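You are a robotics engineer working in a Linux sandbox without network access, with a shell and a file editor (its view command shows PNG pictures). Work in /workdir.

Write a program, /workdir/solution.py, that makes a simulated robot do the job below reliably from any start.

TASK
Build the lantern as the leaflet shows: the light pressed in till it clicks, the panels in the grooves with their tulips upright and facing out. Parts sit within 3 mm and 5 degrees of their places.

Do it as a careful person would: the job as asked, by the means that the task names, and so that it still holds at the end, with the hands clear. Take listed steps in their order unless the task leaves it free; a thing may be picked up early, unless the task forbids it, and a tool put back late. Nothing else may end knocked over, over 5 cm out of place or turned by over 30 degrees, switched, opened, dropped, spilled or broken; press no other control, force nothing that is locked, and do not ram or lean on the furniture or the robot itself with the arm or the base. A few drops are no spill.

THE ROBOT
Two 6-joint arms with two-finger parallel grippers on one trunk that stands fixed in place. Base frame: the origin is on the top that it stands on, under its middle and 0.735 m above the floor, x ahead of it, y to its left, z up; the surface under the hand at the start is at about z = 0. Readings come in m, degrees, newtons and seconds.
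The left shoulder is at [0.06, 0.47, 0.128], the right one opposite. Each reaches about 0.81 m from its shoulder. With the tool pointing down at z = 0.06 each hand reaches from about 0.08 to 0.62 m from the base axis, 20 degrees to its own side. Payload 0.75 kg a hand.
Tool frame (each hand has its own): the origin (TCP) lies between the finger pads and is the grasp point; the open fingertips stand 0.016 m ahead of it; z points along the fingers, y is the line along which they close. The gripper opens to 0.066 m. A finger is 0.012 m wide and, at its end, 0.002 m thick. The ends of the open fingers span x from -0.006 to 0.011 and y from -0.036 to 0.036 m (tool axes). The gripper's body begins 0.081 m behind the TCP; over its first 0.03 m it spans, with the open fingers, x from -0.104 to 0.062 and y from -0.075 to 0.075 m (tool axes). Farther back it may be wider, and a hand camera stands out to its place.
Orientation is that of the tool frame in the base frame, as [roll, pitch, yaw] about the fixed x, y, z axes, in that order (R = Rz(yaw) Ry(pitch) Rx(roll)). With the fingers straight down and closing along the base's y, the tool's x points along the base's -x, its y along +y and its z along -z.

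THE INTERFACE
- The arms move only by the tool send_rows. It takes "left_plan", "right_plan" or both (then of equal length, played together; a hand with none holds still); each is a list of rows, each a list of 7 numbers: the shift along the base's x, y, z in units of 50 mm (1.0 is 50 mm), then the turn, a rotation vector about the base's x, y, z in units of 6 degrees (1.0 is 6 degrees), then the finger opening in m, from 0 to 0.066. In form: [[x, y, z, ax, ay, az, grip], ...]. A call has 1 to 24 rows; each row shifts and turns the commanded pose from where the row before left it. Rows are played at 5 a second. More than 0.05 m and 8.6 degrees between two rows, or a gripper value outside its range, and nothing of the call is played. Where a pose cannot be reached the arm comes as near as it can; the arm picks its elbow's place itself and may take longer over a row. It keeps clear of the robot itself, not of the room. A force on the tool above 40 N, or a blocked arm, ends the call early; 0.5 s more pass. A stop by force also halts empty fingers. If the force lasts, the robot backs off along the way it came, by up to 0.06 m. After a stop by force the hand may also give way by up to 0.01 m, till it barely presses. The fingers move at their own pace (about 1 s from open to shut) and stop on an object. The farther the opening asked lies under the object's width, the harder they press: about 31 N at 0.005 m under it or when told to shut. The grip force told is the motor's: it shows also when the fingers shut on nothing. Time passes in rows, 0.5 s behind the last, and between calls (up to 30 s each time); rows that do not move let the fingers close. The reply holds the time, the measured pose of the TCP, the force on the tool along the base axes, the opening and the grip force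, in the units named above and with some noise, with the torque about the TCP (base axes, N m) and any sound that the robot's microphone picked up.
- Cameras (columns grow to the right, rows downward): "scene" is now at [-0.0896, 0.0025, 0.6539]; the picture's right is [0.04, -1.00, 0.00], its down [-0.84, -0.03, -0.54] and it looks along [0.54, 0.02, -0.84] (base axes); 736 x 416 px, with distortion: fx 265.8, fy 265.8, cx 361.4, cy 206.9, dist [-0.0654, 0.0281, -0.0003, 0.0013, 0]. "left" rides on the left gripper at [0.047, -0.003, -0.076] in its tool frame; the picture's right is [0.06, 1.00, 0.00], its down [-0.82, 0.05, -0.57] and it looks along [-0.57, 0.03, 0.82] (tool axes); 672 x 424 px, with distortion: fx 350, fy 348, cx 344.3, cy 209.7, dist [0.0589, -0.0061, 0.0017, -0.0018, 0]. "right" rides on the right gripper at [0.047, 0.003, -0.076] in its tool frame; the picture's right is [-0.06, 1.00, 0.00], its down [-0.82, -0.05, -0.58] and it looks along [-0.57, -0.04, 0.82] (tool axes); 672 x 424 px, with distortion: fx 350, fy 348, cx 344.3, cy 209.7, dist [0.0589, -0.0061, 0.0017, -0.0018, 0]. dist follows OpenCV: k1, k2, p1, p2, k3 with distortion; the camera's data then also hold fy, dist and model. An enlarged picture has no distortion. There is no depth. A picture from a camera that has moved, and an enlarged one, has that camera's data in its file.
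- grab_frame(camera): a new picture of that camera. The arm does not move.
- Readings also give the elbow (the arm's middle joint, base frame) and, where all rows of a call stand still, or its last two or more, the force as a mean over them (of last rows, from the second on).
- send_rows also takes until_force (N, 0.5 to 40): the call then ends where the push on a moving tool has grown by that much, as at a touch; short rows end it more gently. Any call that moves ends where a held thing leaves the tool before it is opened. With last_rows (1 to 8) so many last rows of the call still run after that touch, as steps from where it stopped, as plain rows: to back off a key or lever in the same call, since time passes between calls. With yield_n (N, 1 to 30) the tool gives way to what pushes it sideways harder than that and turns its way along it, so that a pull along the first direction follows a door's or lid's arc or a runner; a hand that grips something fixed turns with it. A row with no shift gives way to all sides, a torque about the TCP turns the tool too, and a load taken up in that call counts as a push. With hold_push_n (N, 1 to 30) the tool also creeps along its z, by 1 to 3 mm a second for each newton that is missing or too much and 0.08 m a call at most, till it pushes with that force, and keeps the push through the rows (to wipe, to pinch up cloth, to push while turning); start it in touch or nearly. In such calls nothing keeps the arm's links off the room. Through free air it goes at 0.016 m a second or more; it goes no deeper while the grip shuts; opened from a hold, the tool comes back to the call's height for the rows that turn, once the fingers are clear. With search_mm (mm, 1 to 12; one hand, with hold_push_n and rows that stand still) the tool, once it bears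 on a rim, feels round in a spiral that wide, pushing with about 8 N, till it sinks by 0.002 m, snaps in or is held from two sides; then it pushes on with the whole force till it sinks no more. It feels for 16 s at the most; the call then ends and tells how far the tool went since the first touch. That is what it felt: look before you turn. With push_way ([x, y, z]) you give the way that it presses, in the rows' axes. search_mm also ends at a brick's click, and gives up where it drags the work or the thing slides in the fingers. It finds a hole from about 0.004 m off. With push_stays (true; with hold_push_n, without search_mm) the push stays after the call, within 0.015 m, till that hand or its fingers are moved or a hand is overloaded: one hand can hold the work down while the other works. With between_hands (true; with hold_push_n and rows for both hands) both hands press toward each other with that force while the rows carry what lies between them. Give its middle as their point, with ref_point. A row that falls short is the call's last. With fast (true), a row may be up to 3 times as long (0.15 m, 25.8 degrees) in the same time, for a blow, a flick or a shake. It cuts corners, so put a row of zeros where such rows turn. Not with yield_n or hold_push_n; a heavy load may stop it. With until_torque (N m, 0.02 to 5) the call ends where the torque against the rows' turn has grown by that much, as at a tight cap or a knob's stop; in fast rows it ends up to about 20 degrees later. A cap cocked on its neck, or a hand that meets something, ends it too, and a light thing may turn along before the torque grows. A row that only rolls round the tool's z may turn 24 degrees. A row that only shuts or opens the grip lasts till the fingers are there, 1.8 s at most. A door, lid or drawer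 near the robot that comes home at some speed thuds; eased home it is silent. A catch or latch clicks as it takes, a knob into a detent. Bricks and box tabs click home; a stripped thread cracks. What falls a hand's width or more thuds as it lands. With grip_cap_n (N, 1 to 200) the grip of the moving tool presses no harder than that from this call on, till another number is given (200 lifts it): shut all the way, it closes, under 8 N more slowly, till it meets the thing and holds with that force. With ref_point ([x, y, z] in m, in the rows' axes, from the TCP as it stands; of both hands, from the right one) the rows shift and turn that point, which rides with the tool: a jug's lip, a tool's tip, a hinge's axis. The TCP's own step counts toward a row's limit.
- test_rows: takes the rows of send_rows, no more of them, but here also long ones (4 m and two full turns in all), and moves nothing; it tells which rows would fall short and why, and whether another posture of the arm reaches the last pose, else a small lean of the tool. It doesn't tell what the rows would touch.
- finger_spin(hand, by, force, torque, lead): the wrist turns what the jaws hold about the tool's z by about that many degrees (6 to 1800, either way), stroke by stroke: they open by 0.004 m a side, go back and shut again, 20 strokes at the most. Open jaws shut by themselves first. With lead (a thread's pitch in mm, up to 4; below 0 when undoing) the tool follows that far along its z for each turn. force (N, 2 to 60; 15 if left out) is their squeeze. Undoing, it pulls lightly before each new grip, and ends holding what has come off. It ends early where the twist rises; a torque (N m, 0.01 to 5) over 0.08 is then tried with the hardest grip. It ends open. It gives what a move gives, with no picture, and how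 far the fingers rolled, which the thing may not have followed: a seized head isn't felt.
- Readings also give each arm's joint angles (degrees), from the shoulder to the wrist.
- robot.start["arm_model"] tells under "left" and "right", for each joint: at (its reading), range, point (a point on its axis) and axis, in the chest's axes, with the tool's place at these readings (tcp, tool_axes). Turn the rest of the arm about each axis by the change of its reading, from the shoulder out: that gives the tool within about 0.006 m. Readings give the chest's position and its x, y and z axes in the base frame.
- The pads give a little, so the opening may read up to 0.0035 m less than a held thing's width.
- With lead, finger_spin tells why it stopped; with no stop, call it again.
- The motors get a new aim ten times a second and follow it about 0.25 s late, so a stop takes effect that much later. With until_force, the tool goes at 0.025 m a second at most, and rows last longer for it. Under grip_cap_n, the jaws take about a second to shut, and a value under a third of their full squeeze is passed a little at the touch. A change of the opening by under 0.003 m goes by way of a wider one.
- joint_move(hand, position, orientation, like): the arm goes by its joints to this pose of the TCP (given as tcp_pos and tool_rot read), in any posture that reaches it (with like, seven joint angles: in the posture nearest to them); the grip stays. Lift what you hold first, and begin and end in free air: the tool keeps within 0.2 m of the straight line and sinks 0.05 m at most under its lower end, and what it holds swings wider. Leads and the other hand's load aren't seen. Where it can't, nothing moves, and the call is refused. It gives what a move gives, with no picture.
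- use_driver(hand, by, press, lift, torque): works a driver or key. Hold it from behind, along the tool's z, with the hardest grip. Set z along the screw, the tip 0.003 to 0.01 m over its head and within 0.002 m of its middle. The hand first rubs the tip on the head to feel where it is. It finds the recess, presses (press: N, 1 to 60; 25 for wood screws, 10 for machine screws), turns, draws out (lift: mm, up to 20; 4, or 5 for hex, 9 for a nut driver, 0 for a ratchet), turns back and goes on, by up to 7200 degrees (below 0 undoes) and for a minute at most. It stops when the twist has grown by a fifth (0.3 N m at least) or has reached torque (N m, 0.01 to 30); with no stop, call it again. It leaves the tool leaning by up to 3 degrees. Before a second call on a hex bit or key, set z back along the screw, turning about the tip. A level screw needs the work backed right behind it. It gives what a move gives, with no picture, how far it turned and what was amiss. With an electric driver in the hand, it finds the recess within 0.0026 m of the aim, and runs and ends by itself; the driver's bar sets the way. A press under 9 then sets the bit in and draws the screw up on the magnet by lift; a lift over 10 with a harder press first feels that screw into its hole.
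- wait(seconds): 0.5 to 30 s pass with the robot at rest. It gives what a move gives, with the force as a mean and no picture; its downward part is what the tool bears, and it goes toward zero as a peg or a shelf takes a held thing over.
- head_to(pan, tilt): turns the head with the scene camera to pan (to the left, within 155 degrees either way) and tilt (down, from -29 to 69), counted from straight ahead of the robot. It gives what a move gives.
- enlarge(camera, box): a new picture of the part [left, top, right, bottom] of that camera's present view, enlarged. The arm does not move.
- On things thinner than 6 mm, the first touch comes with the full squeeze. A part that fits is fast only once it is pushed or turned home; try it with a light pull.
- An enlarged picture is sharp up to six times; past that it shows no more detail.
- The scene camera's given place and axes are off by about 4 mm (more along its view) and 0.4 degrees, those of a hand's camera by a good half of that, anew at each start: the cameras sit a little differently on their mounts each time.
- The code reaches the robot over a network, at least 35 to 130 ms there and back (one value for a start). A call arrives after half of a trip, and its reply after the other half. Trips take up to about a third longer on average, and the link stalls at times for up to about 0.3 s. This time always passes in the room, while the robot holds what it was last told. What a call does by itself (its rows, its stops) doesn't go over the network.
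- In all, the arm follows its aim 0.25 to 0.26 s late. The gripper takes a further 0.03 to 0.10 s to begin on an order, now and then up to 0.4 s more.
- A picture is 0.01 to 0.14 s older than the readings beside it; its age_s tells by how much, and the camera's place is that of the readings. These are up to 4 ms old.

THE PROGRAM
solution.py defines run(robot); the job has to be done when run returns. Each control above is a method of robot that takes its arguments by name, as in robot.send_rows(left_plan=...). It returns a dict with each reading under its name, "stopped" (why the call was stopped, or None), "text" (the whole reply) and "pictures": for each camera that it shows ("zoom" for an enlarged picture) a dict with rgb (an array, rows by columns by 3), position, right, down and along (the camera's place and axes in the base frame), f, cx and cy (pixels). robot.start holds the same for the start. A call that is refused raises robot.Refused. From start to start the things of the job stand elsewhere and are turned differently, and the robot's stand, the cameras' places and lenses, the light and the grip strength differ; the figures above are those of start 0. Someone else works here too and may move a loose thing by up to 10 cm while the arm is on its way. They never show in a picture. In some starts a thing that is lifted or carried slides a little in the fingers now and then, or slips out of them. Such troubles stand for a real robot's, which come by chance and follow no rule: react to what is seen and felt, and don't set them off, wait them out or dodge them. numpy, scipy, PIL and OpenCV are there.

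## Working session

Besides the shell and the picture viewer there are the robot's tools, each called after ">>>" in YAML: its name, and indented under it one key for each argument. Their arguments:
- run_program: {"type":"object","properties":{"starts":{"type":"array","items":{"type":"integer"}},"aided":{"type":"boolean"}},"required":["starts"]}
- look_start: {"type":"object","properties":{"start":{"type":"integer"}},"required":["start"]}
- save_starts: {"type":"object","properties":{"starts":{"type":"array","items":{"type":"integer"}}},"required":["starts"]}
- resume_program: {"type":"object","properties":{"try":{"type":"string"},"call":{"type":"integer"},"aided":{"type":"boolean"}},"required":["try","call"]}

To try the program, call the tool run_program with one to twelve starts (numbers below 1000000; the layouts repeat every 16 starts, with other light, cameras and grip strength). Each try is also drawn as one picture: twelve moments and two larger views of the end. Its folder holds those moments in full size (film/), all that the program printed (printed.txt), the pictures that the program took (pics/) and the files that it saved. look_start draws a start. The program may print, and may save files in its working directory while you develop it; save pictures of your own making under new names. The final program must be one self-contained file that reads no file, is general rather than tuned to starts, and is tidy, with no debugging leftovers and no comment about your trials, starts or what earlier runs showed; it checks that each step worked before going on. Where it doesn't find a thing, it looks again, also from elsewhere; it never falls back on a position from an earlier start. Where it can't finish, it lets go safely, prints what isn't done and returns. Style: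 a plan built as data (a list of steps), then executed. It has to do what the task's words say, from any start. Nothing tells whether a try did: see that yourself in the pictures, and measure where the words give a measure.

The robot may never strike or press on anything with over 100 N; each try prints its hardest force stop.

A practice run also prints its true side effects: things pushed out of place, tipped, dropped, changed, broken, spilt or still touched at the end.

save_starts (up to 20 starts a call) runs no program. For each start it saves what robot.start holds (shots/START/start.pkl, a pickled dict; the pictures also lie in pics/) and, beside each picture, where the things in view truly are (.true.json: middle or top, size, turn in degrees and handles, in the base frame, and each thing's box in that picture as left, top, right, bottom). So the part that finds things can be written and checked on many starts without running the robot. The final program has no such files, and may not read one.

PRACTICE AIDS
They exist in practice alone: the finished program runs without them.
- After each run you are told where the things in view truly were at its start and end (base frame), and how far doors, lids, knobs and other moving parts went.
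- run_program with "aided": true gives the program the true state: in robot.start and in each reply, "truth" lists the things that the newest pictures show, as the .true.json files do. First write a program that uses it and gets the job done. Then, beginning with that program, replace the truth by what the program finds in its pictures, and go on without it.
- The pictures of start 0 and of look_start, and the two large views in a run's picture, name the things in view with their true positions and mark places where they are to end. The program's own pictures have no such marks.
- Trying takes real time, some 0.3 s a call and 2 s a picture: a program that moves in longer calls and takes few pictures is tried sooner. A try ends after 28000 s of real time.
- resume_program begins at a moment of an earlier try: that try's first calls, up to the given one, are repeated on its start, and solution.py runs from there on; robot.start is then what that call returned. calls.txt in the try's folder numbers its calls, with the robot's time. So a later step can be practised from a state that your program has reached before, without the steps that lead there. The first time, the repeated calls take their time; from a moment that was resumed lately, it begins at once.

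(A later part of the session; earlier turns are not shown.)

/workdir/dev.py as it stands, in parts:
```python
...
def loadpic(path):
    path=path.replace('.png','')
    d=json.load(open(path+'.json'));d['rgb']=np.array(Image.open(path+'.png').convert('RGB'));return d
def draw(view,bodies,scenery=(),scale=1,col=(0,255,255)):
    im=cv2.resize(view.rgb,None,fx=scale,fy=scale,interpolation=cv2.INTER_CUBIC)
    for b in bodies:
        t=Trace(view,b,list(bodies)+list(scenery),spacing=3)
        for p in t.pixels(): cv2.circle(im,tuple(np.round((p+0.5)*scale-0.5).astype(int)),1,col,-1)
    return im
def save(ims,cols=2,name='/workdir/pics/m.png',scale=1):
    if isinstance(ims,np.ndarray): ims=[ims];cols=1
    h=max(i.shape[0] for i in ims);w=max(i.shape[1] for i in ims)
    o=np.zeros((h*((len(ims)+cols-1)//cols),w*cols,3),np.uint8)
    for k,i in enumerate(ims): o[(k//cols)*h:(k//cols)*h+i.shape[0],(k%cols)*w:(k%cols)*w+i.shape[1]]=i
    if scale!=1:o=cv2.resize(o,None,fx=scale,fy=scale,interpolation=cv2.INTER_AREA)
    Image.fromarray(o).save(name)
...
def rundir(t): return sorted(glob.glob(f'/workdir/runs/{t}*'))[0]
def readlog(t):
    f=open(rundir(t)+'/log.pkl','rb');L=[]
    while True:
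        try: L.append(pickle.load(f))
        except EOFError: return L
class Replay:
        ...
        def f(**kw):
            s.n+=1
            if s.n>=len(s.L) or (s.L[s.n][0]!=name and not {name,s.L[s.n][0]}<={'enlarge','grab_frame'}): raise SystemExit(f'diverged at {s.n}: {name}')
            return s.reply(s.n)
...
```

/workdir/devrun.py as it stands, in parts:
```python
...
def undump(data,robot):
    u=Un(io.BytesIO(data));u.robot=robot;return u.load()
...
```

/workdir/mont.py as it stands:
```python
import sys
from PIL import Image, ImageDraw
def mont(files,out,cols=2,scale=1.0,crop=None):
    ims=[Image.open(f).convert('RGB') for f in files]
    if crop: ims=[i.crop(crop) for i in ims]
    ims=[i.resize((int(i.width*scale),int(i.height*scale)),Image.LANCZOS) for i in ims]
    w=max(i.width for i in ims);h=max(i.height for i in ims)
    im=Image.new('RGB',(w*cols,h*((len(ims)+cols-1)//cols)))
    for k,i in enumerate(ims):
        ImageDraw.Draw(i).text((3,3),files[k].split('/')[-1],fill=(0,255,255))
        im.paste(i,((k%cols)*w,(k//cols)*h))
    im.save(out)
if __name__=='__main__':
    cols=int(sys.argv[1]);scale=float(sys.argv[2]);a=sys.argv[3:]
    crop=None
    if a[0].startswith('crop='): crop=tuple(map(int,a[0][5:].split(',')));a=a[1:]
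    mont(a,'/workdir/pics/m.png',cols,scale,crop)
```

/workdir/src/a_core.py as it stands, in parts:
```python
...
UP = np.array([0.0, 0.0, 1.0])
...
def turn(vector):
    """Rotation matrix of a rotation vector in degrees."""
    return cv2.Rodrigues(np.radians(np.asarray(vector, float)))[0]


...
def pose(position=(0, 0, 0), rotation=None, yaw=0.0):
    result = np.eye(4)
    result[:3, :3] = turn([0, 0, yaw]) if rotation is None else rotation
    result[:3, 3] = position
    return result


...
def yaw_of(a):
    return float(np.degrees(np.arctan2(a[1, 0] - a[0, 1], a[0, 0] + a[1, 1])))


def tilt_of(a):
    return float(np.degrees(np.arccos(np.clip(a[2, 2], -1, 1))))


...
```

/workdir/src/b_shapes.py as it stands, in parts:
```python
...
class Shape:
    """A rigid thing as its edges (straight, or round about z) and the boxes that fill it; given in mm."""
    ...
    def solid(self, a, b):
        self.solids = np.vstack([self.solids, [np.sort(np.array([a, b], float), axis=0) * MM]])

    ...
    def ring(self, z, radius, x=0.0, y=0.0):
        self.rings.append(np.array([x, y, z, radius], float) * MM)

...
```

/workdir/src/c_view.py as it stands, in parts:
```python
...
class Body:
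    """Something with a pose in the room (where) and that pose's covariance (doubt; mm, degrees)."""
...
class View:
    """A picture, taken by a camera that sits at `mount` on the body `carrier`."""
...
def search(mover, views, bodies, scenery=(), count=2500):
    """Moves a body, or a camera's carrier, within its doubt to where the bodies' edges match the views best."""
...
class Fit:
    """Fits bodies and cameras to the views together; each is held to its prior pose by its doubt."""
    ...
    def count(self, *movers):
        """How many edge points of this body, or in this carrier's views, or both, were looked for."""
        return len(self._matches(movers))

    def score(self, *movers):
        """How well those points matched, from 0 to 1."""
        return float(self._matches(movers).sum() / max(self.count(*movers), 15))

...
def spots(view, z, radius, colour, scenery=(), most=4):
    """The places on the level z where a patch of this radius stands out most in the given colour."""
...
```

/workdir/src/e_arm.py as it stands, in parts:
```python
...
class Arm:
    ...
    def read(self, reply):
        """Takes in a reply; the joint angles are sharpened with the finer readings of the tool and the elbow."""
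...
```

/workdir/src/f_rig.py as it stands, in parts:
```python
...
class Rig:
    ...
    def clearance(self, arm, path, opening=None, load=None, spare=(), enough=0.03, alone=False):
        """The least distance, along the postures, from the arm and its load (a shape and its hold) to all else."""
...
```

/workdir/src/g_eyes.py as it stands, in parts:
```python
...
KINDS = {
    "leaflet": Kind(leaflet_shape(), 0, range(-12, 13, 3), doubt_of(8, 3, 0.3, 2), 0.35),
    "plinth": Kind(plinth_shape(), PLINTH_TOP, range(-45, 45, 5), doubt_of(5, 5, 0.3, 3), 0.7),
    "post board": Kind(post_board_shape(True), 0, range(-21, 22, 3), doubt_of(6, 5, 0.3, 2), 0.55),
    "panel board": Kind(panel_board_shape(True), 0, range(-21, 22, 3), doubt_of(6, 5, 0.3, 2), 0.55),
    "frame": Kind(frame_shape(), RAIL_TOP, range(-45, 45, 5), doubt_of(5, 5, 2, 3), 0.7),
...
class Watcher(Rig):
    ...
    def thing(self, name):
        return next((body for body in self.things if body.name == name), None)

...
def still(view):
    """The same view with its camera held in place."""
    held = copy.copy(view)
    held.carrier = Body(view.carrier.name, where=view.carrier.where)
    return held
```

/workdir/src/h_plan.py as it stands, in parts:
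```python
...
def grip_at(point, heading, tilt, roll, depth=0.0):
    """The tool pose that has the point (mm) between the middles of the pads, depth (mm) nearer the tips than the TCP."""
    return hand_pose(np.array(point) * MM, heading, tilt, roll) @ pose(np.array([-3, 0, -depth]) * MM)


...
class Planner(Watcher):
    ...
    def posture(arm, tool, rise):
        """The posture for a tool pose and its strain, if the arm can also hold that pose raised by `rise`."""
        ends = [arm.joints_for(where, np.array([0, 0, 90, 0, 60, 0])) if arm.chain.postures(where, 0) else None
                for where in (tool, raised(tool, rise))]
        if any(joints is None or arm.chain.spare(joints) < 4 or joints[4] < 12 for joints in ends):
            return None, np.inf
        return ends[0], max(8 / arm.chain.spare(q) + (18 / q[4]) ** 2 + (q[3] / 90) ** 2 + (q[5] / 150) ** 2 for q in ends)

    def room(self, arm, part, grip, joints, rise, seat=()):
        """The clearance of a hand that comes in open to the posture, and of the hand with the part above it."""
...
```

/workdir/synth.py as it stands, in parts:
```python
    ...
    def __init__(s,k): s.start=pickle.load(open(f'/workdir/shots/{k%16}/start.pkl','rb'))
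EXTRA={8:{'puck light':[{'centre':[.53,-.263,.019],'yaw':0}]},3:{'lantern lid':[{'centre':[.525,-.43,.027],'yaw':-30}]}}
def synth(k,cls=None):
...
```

```bash
cd /workdir && cat > o.sh <<'E'
#!/bin/bash
d=/workdir/runs/$1; [ -d $d ] || d=$(ls -d /workdir/runs/${1}* | head -1); sed 's/  */ /g; s/ [lr]\[.*//; s/\[ /[/g' $d/out.txt | cut -c1-200
E
sed -i "s#^def rundir.*#def rundir(t): return sorted(glob.glob(f'/workdir/runs/{t}*'),key=len)[0]#" dev.py
for s in 1 2 3; do ./o.sh 020_start$s | grep -v "^ [F~r]" | cut -c1-110; done; python3 - <<'E'
from dev import *
t0=None
for s in (1,2,3,12):
    L=readlog(f'020_start{s}');w=np.array([r['wall'] for n,k,r in L[1:]]);t0=t0 or w[0,0]
    print(s,round(w[0,0]-t0),round(w[-1,1]-t0),{n:(sum(1 for m,_,_ in L if m==n),round(sum(r['wall'][1]-r['wall'][0] for m,k,r in L[1:] if m==n))) for n in ('send_rows','enlarge','grab_frame')})
E
```

```text
 obs 15 frame 0.94 [-1.5 -1. 1.9 -0.3 -0. -0.1] 0.4s
 obs 16 lid 0.92 [1.2 -1.8 -2. -0.6 -0.4 0.1] 0.4s
 obs 17 light 0.91 [-0.7 0.6 0.9 0.9 0.5 0. ] 0.3s
 obs 26 post 0.78 [0.1 -0.1 0.2 0.2 -0.1 0.4] post 0.73 [0.4 0.2 -0. 0.1 -0.2 -0.2] post 0.88 [0.3 0.4 -0. 0.1
 obs 27 post 0.89 [-0.1 0. 0.1 0. -0. 0.1] post 0.90 [0.1 0.1 -0. 0.1 -0. 0.1] post 0.87 [0. 0. -0. 0. -0. 0.]
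 obs 36 panel 0.94 [0.4 -0.1 0. 0. -0.4 -0.1] panel 0.90 [0.2 -0.3 0.1 -0. -0.4 -0.1] panel 0.85 [-0.1 -0.2 0.
 obs 37 panel 0.94 [0.2 -0.1 0.1 0. -0.1 -0.1] panel 0.90 [0.1 -0.1 0.2 -0. -0.1 -0.1] panel 0.86 [0.1 -0.1 0.
state 37
Traceback (most recent call last):
<run_path>.Trouble: no arm can bring a light to its place

 obs 15 frame 0.94 [0.4 0.1 -1.2 0.1 -0.2 -0. ] 0.4s
 obs 16 lid 0.92 [-3.1 3.1 4.2 -0. 0.7 -0.5] 0.4s
 obs 25 post 0.80 [-0.3 -0.4 0.2 0.1 -0.1 -0.3] post 0.73 [-0.2 -0.3 0.2 0. -0.1 -0.7] post 0.86 [0. -0.1 -0.1
 obs 26 post 0.89 [-0.1 -0.1 0.2 -0. -0. 0.1] post 0.83 [-0.1 -0.1 0.2 0. -0. 0. ] post 0.87 [0. 0. -0. 0. -0.
 obs 35 panel 0.92 [0.5 -0.1 0.1 -0. -0.4 -0.1] panel 0.86 [-0. -0.1 0. 0.1 -0. -0. ] panel 0.86 [-0.1 -0.4 0.
 obs 36 panel 0.92 [0.3 -0.1 0. -0. -0.1 -0. ] panel 0.86 [0. 0.2 0. 0.2 -0. 0.1] panel 0.86 [0.1 0. 0.3 -0. -
state 36
Traceback (most recent call last):
<run_path>.Trouble: no arm can bring a light to its place

 obs 16 frame 0.92 [-1.9 -1. 2.3 -0.3 0.1 -0.2] 0.3s
 obs 17 lid 0.87 [-3.1 1.8 3. 0.3 0.1 0.1] 0.3s
 obs 26 post 0.79 [-0.2 -0.3 0.2 0.1 -0.1 -0.3] post 0.70 [0. -0.2 0.2 0.1 -0.1 -0.7] post 0.85 [0.2 0. -0.1 0
 obs 27 post 0.88 [-0.1 -0.1 0.3 -0. -0. 0.1] post 0.80 [-0. -0.1 0.1 0. 0. 0.1] post 0.85 [-0. 0. -0. 0. 0. -
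 obs 36 panel 0.90 [0.3 -0.3 -0.1 -0. -0.5 -0. ] panel 0.83 [-0. -0.4 -0. 0.1 -0.2 0. ] panel 0.86 [-0.1 -0.4 
 obs 37 panel 0.92 [0.3 -0.2 -0. 0. -0. -0. ] panel 0.84 [0.1 0.1 -0.1 0.1 0. -0. ] panel 0.87 [-0.1 0.1 0.2 0
state 37
Traceback (most recent call last):
<run_path>.Trouble: no arm can bring a light to its place

1 0 131 {'send_rows': (12, 45), 'enlarge': (12, 30), 'grab_frame': (9, 13)}
2 2 127 {'send_rows': (12, 42), 'enlarge': (11, 27), 'grab_frame': (9, 14)}
3 -1 130 {'send_rows': (13, 44), 'enlarge': (11, 28), 'grab_frame': (9, 14)}
12 0 1311 {'send_rows': (257, 810), 'enlarge': (164, 194), 'grab_frame': (127, 124)}
```

```bash
cd /workdir && ls runs/020_start2/pics/*.png | xargs -n1 basename | tr '\n' ' '; python3 mont.py 2 0.8 $(for s in 1 2 3 12; do ls runs/020_start$s/pics/*zoom.png | sed -n 2p; done)
```

```text
000_left.png 000_right.png 000_scene.png 009_scene.png 010_left.png 011_right.png 012_zoom.png 013_zoom.png 014_zoom.png 016_zoom.png 017_zoom.png 018_zoom.png 019_zoom.png 024_left.png 027_left.png 030_left.png 032_zoom.png 033_zoom.png 038_right.png 040_right.png 043_right.png 046_zoom.png 047_zoom.png 
```

View /workdir/pics/m.png

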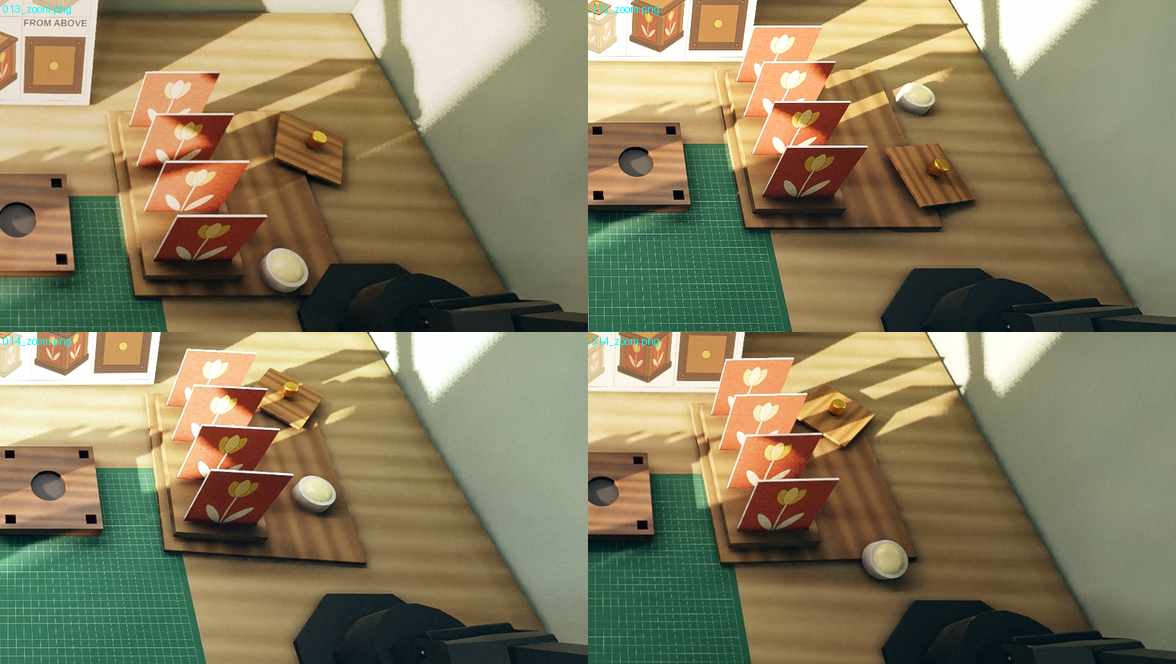

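```bash
cd /workdir && cat >> dev.py <<'E'
class Fake0:
    def __init__(s): s.n=0
def state(t,n): return undump(open(f'{rundir(t)}/state_{n}.pkl','rb').read(),Fake0())
def pics(t,pat='*'): return sorted(glob.glob(f'{rundir(t)}/pics/{pat}.png'),key=lambda f:int(f.split('/')[-1].split('_')[0]))
E
cat > t15.py <<'E'
from dev import *
for t,n in(('020_start2',36),('020_start3',37),('020_start1',37),('020_start12',37)):
    n=max(int(f.split('_')[-1][:-4]) for f in glob.glob(rundir(t)+'/state_[23]?.pkl'))
    rig=state(t,n);views=[View(loadpic(f),rig.head) for f in pics(t,'*zoom')[:2]]
    kind=KINDS['light'];rise,radius,colour,_=kind.patch;scenery=[b for b in rig.things if b.name!='light']
    for view in views:
      for spot,strength in spots(view,kind.level+rise,radius,colour,scenery,3):
        b=Body('light',kind.shape,pose(spot-UP*rise),kind.doubt);s=search(b,views,[b],scenery,2800);f=Fit([still(v) for v in views],[b],scenery)
        print(t,spot*1000,round(strength,2),round(s,2),round(f.score(b),2),f.count(b),b.where[:3,3]*1000,round(tilt_of(b.where)))
E
python3 t15.py
```

```text
020_start2 [312.5 235.   24. ] 0.19 0.36 0.52 18 [304.29 234.2    4.22] 19
020_start2 [147.5 127.5  24. ] 0.19 0.14 0.33 58 [152.62 133.82   4.2 ] 10
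020_start2 [387.5  37.5  24. ] 0.17 0.21 0.4 52 [382.01  30.17   5.33] 15
020_start2 [ 445. -515.   24.] 0.48 0.59 0.82 41 [ 440.82 -520.96    7.25] 1
020_start2 [195. -10.  24.] 0.18 0.23 0.6 96 [190.9  -16.18  -5.83] 5
020_start2 [ 555.  -607.5   24. ] 0.17 0.2 0.37 35 [ 551.41 -615.56    2.22] 20
020_start3 [315. 235.  24.] 0.2 0.36 0.47 18 [306.12 234.97   4.  ] 21
020_start3 [ 545.  -147.5   24. ] 0.19 0.19 0.4 86 [ 548.58 -148.1     2.31] 32
020_start3 [150. 130.  24.] 0.19 0.15 0.31 58 [156.54 133.08   3.72] 13
020_start3 [ 317.5 -450.    24. ] 0.6 0.64 0.81 43 [ 310.49 -450.77   11.18] 0
020_start3 [ 535.  -242.5   24. ] 0.16 0.21 0.4 62 [ 529.97 -234.77    2.97] 18
020_start3 [ 360.  -227.5   24. ] 0.15 0.21 0.44 57 [ 364.68 -237.26    2.86] 25
020_start1 [435.  -22.5  24. ] 0.25 0.21 0.3 37 [447.24 -17.56   1.54] 26
020_start1 [437.5  67.5  24. ] 0.24 0.13 0.17 40 [430.28  63.74   5.2 ] 8
020_start1 [440. 260.  24.] 0.21 0.22 0.4 37 [443.59 255.64   9.76] 19
020_start1 [ 155. -355.   24.] 0.62 0.64 0.95 42 [ 152.96 -356.7     6.19] 1
020_start1 [ 230.  -172.5   24. ] 0.21 0.13 0.52 71 [ 229.75 -183.39    9.78] 14
020_start1 [432.5 -20.   24. ] 0.18 0.18 0.36 59 [439.01 -16.88   3.43] 16
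020_start12 [260.   62.5  24. ] 0.24 0.19 0.55 44 [257.1   58.03   3.15] 30
020_start12 [545. 145.  24.] 0.21 0.25 0.45 23 [544.82 139.97   4.46] 9
020_start12 [547.5  57.5  24. ] 0.18 0.19 0.18 14 [552.37  60.5   13.  ] 12
020_start12 [ 212.5 -390.    24. ] 0.41 0.56 0.92 52 [ 220.25 -397.02    9.07] 20
020_start12 [ 347.5 -182.5   24. ] 0.21 0.19 0.41 85 [ 340.99 -184.35    7.94] 18
020_start12 [ 475. -540.   24.] 0.18 0.18 0.32 38 [ 465.36 -538.95    6.22] 26
```

```bash
cd /workdir && sed -i "s/{'centre':\[.525,-.43,.027\],'yaw':-30}/{'centre':[.495,-.472,.027],'yaw':-132}/" synth.py && (python3 synth.py 0 1 2 3 4 5 6 7 > o1.txt 2>&1 & python3 synth.py 8 9 10 11 12 13 14 15 > o2.txt 2>&1; wait); cat o1.txt o2.txt | sed 's/ @[0-9]*,[0-9]*//g; s/ h-\?[0-9]*//g'; python3 - <<'E'
from synth import *
r=synth(1);c=r.arms[1].chain;print(c.range.T,c.upper,c.fore,c.hand)
for k in range(16):
    r=synth(k);print(k,r.thing('light').where[:3,3]*1000,r.thing('lid').where[:3,3]*1000,r.thing('panel board').where[:2,3]*1000,round(yaw_of(r.thing('panel board').where)))
E
```

```text
0 li r c0.9 t0 | po r c2.8 t30r | po l c2.1 t45 | po l c1.5 t50r | po l c1.8 t45r | pa r c2.8 t30 | pa r c2.1 t20 | pa r c1.0 t0 | pa r c1.1 t0 | fr l c2.8 t20 | li r c0.6 t0 7s
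1 li r c4.2 t15 | po l c2.2 t45r | po l c2.6 t40 | po l c1.7 t50r | po l c3.6 t30 | pa NONE | pa r c2.0 t20 | pa r c1.1 t10 | pa r c1.2 t0 | fr l c1.4 t0 | li r c0.6 t0 9s
2 li r c0.5 t0 | po r c2.8 t30r | po l c2.1 t45 | po l c1.5 t50r | po l c1.8 t45r | pa r c2.7 t30 | pa r c2.1 t20 | pa r c0.9 t0 | pa r c1.1 t0 | fr l c2.8 t20 | li r c0.6 t0 6s
3 li r c0.7 t0 | po r c2.8 t30r | po l c2.1 t45 | po l c1.5 t50r | po l c1.8 t45r | pa r c2.7 t30 | pa r c2.1 t20 | pa r c0.9 t0 | pa r c1.1 t0 | fr l c2.8 t20 | li r c0.6 t0 6s
4 li r c0.8 t0 | po r c2.8 t30r | po l c2.1 t45 | po l c1.5 t50r | po l c1.8 t45r | pa r c2.7 t30 | pa r c2.1 t20 | pa r c0.9 t0 | pa r c1.1 t0 | fr l c2.8 t20 | li r c0.6 t0 6s
5 li r c2.0 t15r | po r c2.8 t30r | po l c2.1 t45 | po l c1.5 t50r | po l c1.8 t45r | pa r c2.8 t30 | pa r c2.1 t20 | pa r c1.0 t0 | pa r c1.1 t0 | fr l c2.8 t20 | li r c0.6 t0 7s
6 li r c1.1 t0 | po l c1.6 t50r | po l c1.9 t45r | po l c1.4 t50r | po l c1.1 t50r | pa NONE | pa r c3.7 t40 | pa r c2.1 t30 | pa r c3.6 t20r | fr l c1.3 t0 | li r c1.7 t15 6s
7 li r c0.6 t0 | po r c2.8 t30r | po l c2.1 t45 | po l c1.5 t50r | po l c1.8 t45r | pa r c2.8 t30 | pa r c2.1 t20 | pa r c1.0 t0 | pa r c1.1 t0 | fr l c2.8 t20 | li r c0.6 t0 5s
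8 li r c1.3 t0 | po l c1.6 t50r | po l c1.9 t45r | po l c1.4 t50r | po l c1.1 t50r | pa NONE | pa r c3.7 t40 | pa r c2.1 t30 | pa r c3.3 t30 | fr l c1.3 t0 | li r c1.7 t15 5s
9 li r c0.8 t0 | po r c2.8 t30r | po l c2.1 t45 | po l c1.5 t50r | po l c1.8 t45r | pa r c2.8 t30 | pa r c2.1 t20 | pa r c1.0 t0 | pa r c1.1 t0 | fr l c2.8 t20 | li r c0.6 t0 7s
10 li r c0.7 t0 | po r c2.8 t30r | po l c2.1 t45 | po l c1.5 t50r | po l c1.8 t45r | pa r c2.8 t30 | pa r c2.1 t20 | pa r c1.0 t0 | pa r c1.1 t0 | fr l c2.8 t20 | li r c0.6 t0 6s
11 li r c0.5 t0 | po r c2.8 t30r | po l c2.1 t45 | po l c1.5 t50r | po l c1.8 t45r | pa r c2.8 t30 | pa r c2.1 t20 | pa r c1.0 t0 | pa r c1.1 t0 | fr l c2.8 t20 | li r c0.6 t0 6s
12 li r c1.1 t0 | po l c2.0 t50r | po l c2.0 t50r | po l c1.4 t50r | po l c1.5 t45r | pa r c5.2 t50 | pa r c2.6 t30 | pa r c1.6 t10 | pa r c1.8 t10 | fr l c1.5 t0 | li r c1.4 t15 7s
13 li r c0.5 t0 | po r c2.8 t30r | po l c2.1 t45 | po l c1.5 t50r | po l c1.8 t45r | pa r c2.7 t30 | pa r c2.1 t20 | pa r c0.9 t0 | pa r c1.1 t0 | fr l c2.8 t20 | li r c0.6 t0 6s
14 li r c0.7 t0 | po r c2.8 t30r | po l c2.1 t45 | po l c1.5 t50r | po l c1.8 t45r | pa r c2.7 t30 | pa r c2.1 t20 | pa r c0.9 t0 | pa r c1.1 t0 | fr l c2.8 t20 | li r c0.7 t0 5s
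15 li r c2.2 t15 | po l c1.6 t50r | po l c1.9 t45r | po l c1.4 t50r | po l c1.1 t50r | pa NONE | pa r c3.7 t40 | pa r c2.1 t30 | pa r c3.4 t20r | fr l c1.3 t0 | li r c1.8 t15 5s
[[-175. -104.    2. -175. -105. -175.]
 [ 175.   70.  178.  175.  126.  175.]] [0.06 0.   0.3 ] 0.2999997643765946 0.1997549611820617
0 [ 235. -401.    9.] [ 515. -477.   16.] [ 366. -355.] 0
1 [ 149. -358.    9.] [ 338. -457.   14.] [ 266. -305.] 0
2 [ 445. -531.    0.] [ 300. -497.   15.] [ 366. -355.] 0
3 [ 307. -455.    9.] [ 495. -472.   16.] [ 359. -374.] -4
4 [ 206. -458.    6.] [ 522. -439.   15.] [ 366. -355.] 0
5 [ 201. -281.    6.] [ 398. -539.   12.] [ 362. -366.] 1
6 [ 290. -384.    9.] [ 527. -338.   14.] [ 366. -255.] 0
7 [ 160. -359.    0.] [ 458. -547.   11.] [ 366. -355.] 0
8 [ 530. -263.    5.] [ 388. -340.   16.] [ 363. -269.] 1
9 [ 236. -479.    9.] [ 481. -450.   16.] [ 364. -380.] 1
10 [ 309. -420.    9.] [ 454. -482.   16.] [ 366. -355.] 0
11 [ 164. -238.    0.] [ 427. -516.   13.] [ 366. -355.] 0
12 [ 214. -401.    7.] [ 472. -402.   16.] [ 364. -315.] 2
13 [ 169. -200.    0.] [ 448. -499.   16.] [ 372. -369.] -2
14 [ 616. -369.    0.] [ 285. -477.   16.] [ 366. -355.] 0
15 [ 194. -308.    5.] [ 312. -369.   16.] [ 363. -268.] -5
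```

```bash
cd /workdir && cat > t16.py <<'E'
from dev import *
rig=state('020_start1',37);part=rig.thing('light');arm=rig.arms[1];print(part.where[:3,3]*1000,tilt_of(part.where))
part.where=pose(part.where[:3,3]);o=[]
for h in range(0,360,10):
  for t in (0,5,10,15,20,25,30,35,40,45,50):
    for r in (0,180):
     for side in (0,-8,8):
      g=grip_at((0,0,13),h,t,r,12);g=pose((0,0,.013),turn(side*g[:3,0]))@pose((0,0,-.013))@g;q,s=rig.posture(arm,part.where@g,.03)
      if q is None: continue
      c=rig.clearance(arm,[q],.066,spare=[part],alone=True)
      if c>0.001: o.append((round(rig.room(arm,part,g,q,.03)*1000,1),round(c*1000,1),h,t,r,side,round(s,1),q.round()))
for sd in (0,1):
  for x in sorted([x for x in o if (x[5]!=0)==sd],key=lambda x:-x[0]-x[1]*.1)[:10]: print(*x)
E
python3 t16.py
```

```text
[ 152.3  -356.11    7.06] 0.08871356965934021
2.7 2.8 170 45 0 0 2.1 [  20.    5.  141.   22.   76. -164.]
2.5 2.6 170 50 0 0 2.3 [  19.    9.  139.   22.   79. -166.]
2.4 2.6 170 40 180 0 0.4 [ 21.   2. 142.  21.  72.  17.]
2.4 2.5 270 10 0 0 1.4 [ 58. -21. 153.  -6.  57. 151.]
2.4 2.5 270 15 0 0 1.6 [ 61. -17. 151.  -8.  60. 155.]
2.1 2.3 170 45 180 0 0.3 [ 19.   7. 141.  22.  75.  15.]
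1.9 1.8 170 35 180 0 0.4 [ 23.  -2. 144.  20.  69.  19.]
1.8 2.4 270 5 180 0 0.5 [ 56. -23. 154.  -3.  53. -34.]
1.7 2.1 280 10 180 0 0.5 [ 61. -20. 152.  -7.  56. -36.]
1.7 1.9 200 5 180 0 0.5 [ 46. -23. 154.   4.  54.  23.]
3.1 3.3 270 15 180 8 0.4 [ 70. -18. 152. -14.  58. -13.]
2.3 3.5 270 10 180 8 0.5 [ 68. -22. 154. -13.  55. -16.]
1.5 1.6 20 0 0 -8 0.6 [ 39. -30. 159.  11.  49.  11.]
1.5 1.6 30 0 0 -8 0.5 [ 38. -29. 158.  11.  50.   0.]
1.5 1.6 50 0 0 -8 0.5 [ 39. -26. 156.  11.  52. -19.]
1.5 1.6 90 0 180 8 1.2 [ 42. -24. 154.   7.  55. 127.]
1.5 1.6 200 0 180 -8 0.6 [ 39. -30. 159.  11.  49.  11.]
1.5 1.6 210 0 180 -8 0.5 [ 38. -29. 158.  11.  50.   0.]
1.5 1.6 230 0 180 -8 0.5 [ 39. -26. 156.  11.  52. -19.]
1.5 1.6 270 0 0 8 1.2 [ 42. -24. 154.   7.  55. 127.]
```

```bash
cd /workdir && ./o.sh 020_start12 | grep -B12 Traceback | cut -c1-120; ./o.sh 020_start12 | grep -E "stab" | cut -c1-60 | tr '\n' ' '; python3 mont.py 1 0.8 $(ls runs/020_start12/o*.jpg | tail -1)
```

```text
 trim 528 [-0.5 0.3 1.9] -> [-0.5 0.3 1.9] [0.2 -0.1 -0.1] 0
 obs 533 panel 0.81 [0.4 1.3 -0. 0.8 -0. 0.1] post 0.82 [-0.2 -0. -0.3 0. -1.2 -0.1] post 0.91 [-0.1 -0. -0.1 0. -0.3 -0
 stab [-1.3 -2.1 -9.1 -0.6 1. 0.1] [-2.4 -5.9 -2.7]
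 obs 539 panel 0.81 [-0.4 0.3 -0.8 0.1 0. -0. ] post 0.83 [0.1 -0. 0.2 0.5 -0. 0. ] post 0.92 [-0.1 -0.2 0.2 0.5 -0.3 -0
 seen [-1.3 -0.6 -9.9 -0.5 1. 0. ]
 push 95.09 [-1.1 -2.3 93.3 -0.7 0.4 0.2] [7.9 9.9 5.1]
 push 68.29 [-0.9 -1.6 66.6 -0.8 0.4 -0. ] [7. 11.2 3.3]
 push 41.63 [-1.1 -1.4 39.1 -0.5 0.2 0.2] [4.9 11.9 2.3]
 push 14.14 [-0.6 -0.4 11.3 -0.3 0.1 0.3] [1.4 1.5 3.2]
 push -3.0 [-0. 1.4 -0. 0.1 -0.1 0.2] [-0.6 -0.1 8.7]
 obs 552 panel 0.79 [2.1 -0.4 0.6 0.1 0.5 -0.3]
 DONE [2.1 -0.4 0.6 0.1 0.5 -0.3] 
Traceback (most recent call last):
```

View /workdir/pics/m.png

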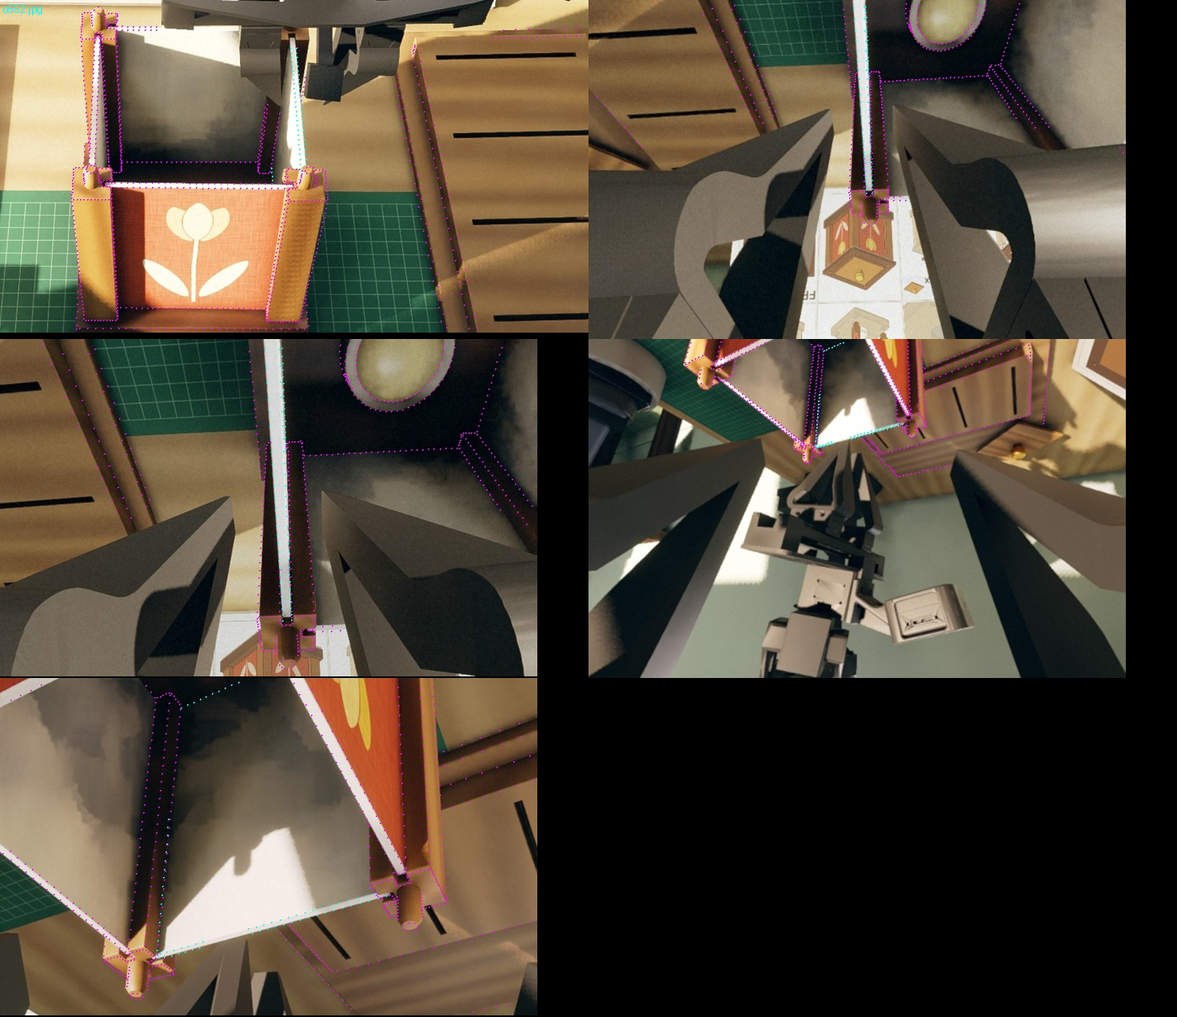

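```bash
cd /workdir && cat > t17.py <<'E'
from dev import *
rig=state('020_start1',37);ims=[]
fs=pics('020_start1');print([f.split('/')[-1] for f in fs])
s=Shape()
for z,r in((0,100),(20,100),(45,60),(80,60)): s.ring(z,r)
s.solid((0,0,0),(1,1,1));b=Body('b',s,pose((.06,-.47,0)))
for f in [pics('020_start1','*zoom')[1],pics('020_start1','*zoom')[7]]:
    v=View(loadpic(f),rig.head);ims.append(draw(v,[b],scale=2 if len(ims)==0 else 1))
    if len(ims)==1: ims[0]=ims[0][-416:,-800:]
ims+= [loadpic(f)['rgb'] for f in pics('020_start1','*right')[-3::2]]
save(ims,2,scale=.85)
E
python3 t17.py
```

```text
['000_scene.png', '000_left.png', '000_right.png', '009_scene.png', '010_left.png', '011_right.png', '012_zoom.png', '013_zoom.png', '014_zoom.png', '016_zoom.png', '017_zoom.png', '018_zoom.png', '019_zoom.png', '021_zoom.png', '025_left.png', '028_left.png', '031_left.png', '034_zoom.png', '035_zoom.png', '039_right.png', '041_right.png', '044_right.png', '046_zoom.png', '048_zoom.png']
```

View /workdir/pics/m.png

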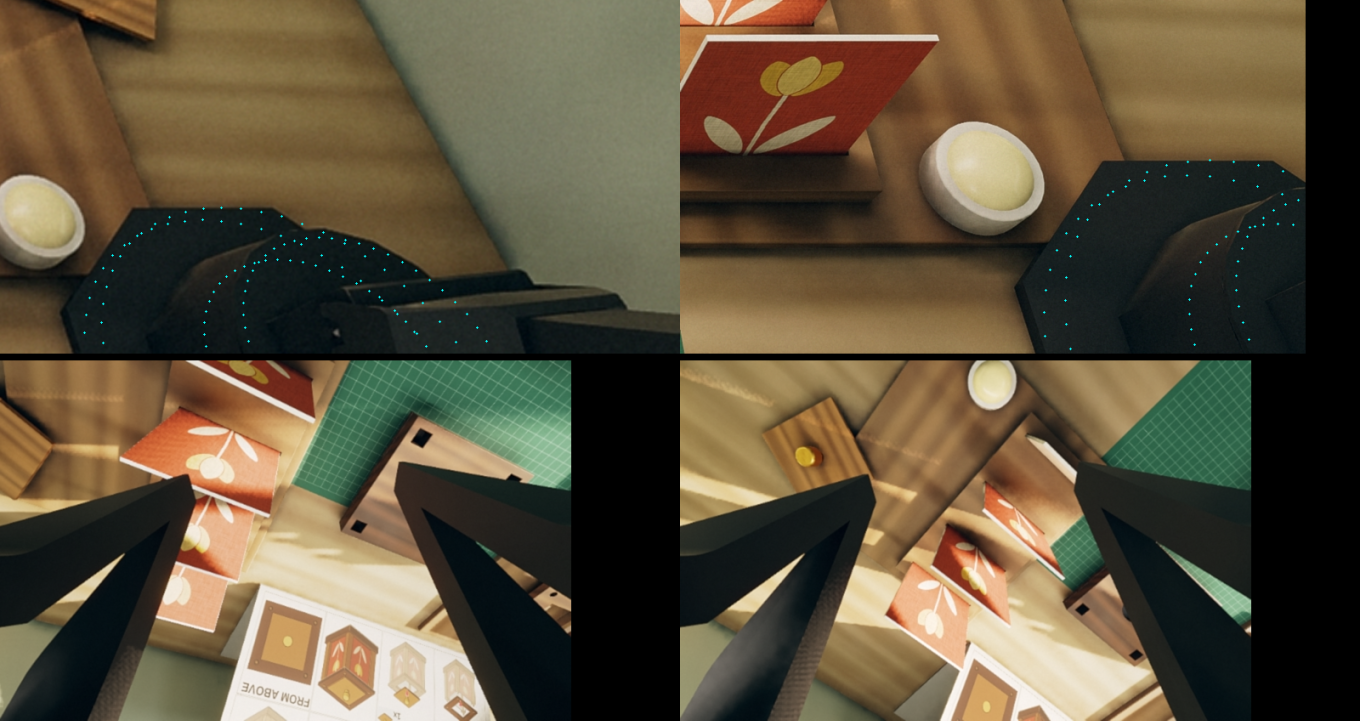

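```bash
cd /workdir && python3 - <<'E'
from dev import *
for t in ('019','020_start12'):
  L=readlog(t);o=[]
  for h in('left','right'):
    cur=[]
    for n,k,r in L:
        if r[h+'_gripper_force']>8: cur.append((r[h+'_opening']*1000,r[h+'_gripper_force']))
        elif cur: c=np.array(cur);o.append('%s %.1f/%.1f-%.1f F%.0f'%(h[0],c[0,0],c[1:,0].min(),c[1:,0].max(),np.median(c[:,1])) if len(c)>1 else '');cur=[]
  print(o)
print(L[100][2]['text'][:900]);print(L[100][2].keys())
E
```

```text
Traceback (most recent call last):
  File "<stdin>", line 7, in <module>
KeyError: 'left_gripper_force'
```

```bash
cd /workdir && python3 - <<'E'
from dev import *
for t in ('019','020_start12'):
  L=[l for l in readlog(t) if l[0]=='send_rows'];o=[]
  for h in('left','right'):
    cur=[]
    for n,k,r in L:
        if r[h+'_gripper_force']>8: cur.append((r[h+'_opening']*1000,r[h+'_gripper_force']))
        elif cur: c=np.array(cur);o.append('%s %.1f/%.1f-%.1f F%.0f'%(h[0],c[0,0],c[1:,0].min(),c[1:,0].max(),np.median(c[:,1])) if len(c)>1 else '');cur=[]
  print(o)
print(L[100][2]['text'][:200]);print([k for k in L[100][2] if k[:4] not in('left','righ')])
E
```

```text
['l 19.1/19.1-19.1 F31', 'l 19.1/19.1-19.1 F31', 'l 19.1/19.1-19.1 F31', 'l 27.0/27.0-27.0 F31', 'r 47.9/47.9-47.9 F31', 'r 18.7/18.7-18.7 F31', 'r 1.8/1.8-1.8 F31', 'r 1.8/1.8-1.8 F31', 'r 1.8/1.8-1.8 F31', 'r 1.8/1.8-1.8 F31', 'r 20.9/20.9-20.9 F31']
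['l 19.1/19.1-19.1 F20', 'l 19.1/19.1-19.1 F20', 'l 19.1/19.1-19.1 F20', 'l 19.3/19.3-19.3 F20', 'r 48.7/48.3-48.7 F19', 'r 2.1/2.1-2.1 F20', 'r 2.1/2.1-2.1 F20', 'r 2.1/2.1-2.1 F20', 'r 2.1/2.1-2.1 F20']
t: 324.4
left_tcp_pos: [0.362, 0.0279, 0.118]
left_tool_rot: [171.1, -49.5, 8.8]
left_force: [-0.8, 1.9, -0.2]
left_torque: [-0.11, -0.04, -0.05]
left_opening: 0.0191
left_gripper_force: 19.8
left_joi
['stopped', 'text', 't', 'chest position', 'chest axes', 'head pan, tilt', 'truth', 'pictures', 'wall']
```

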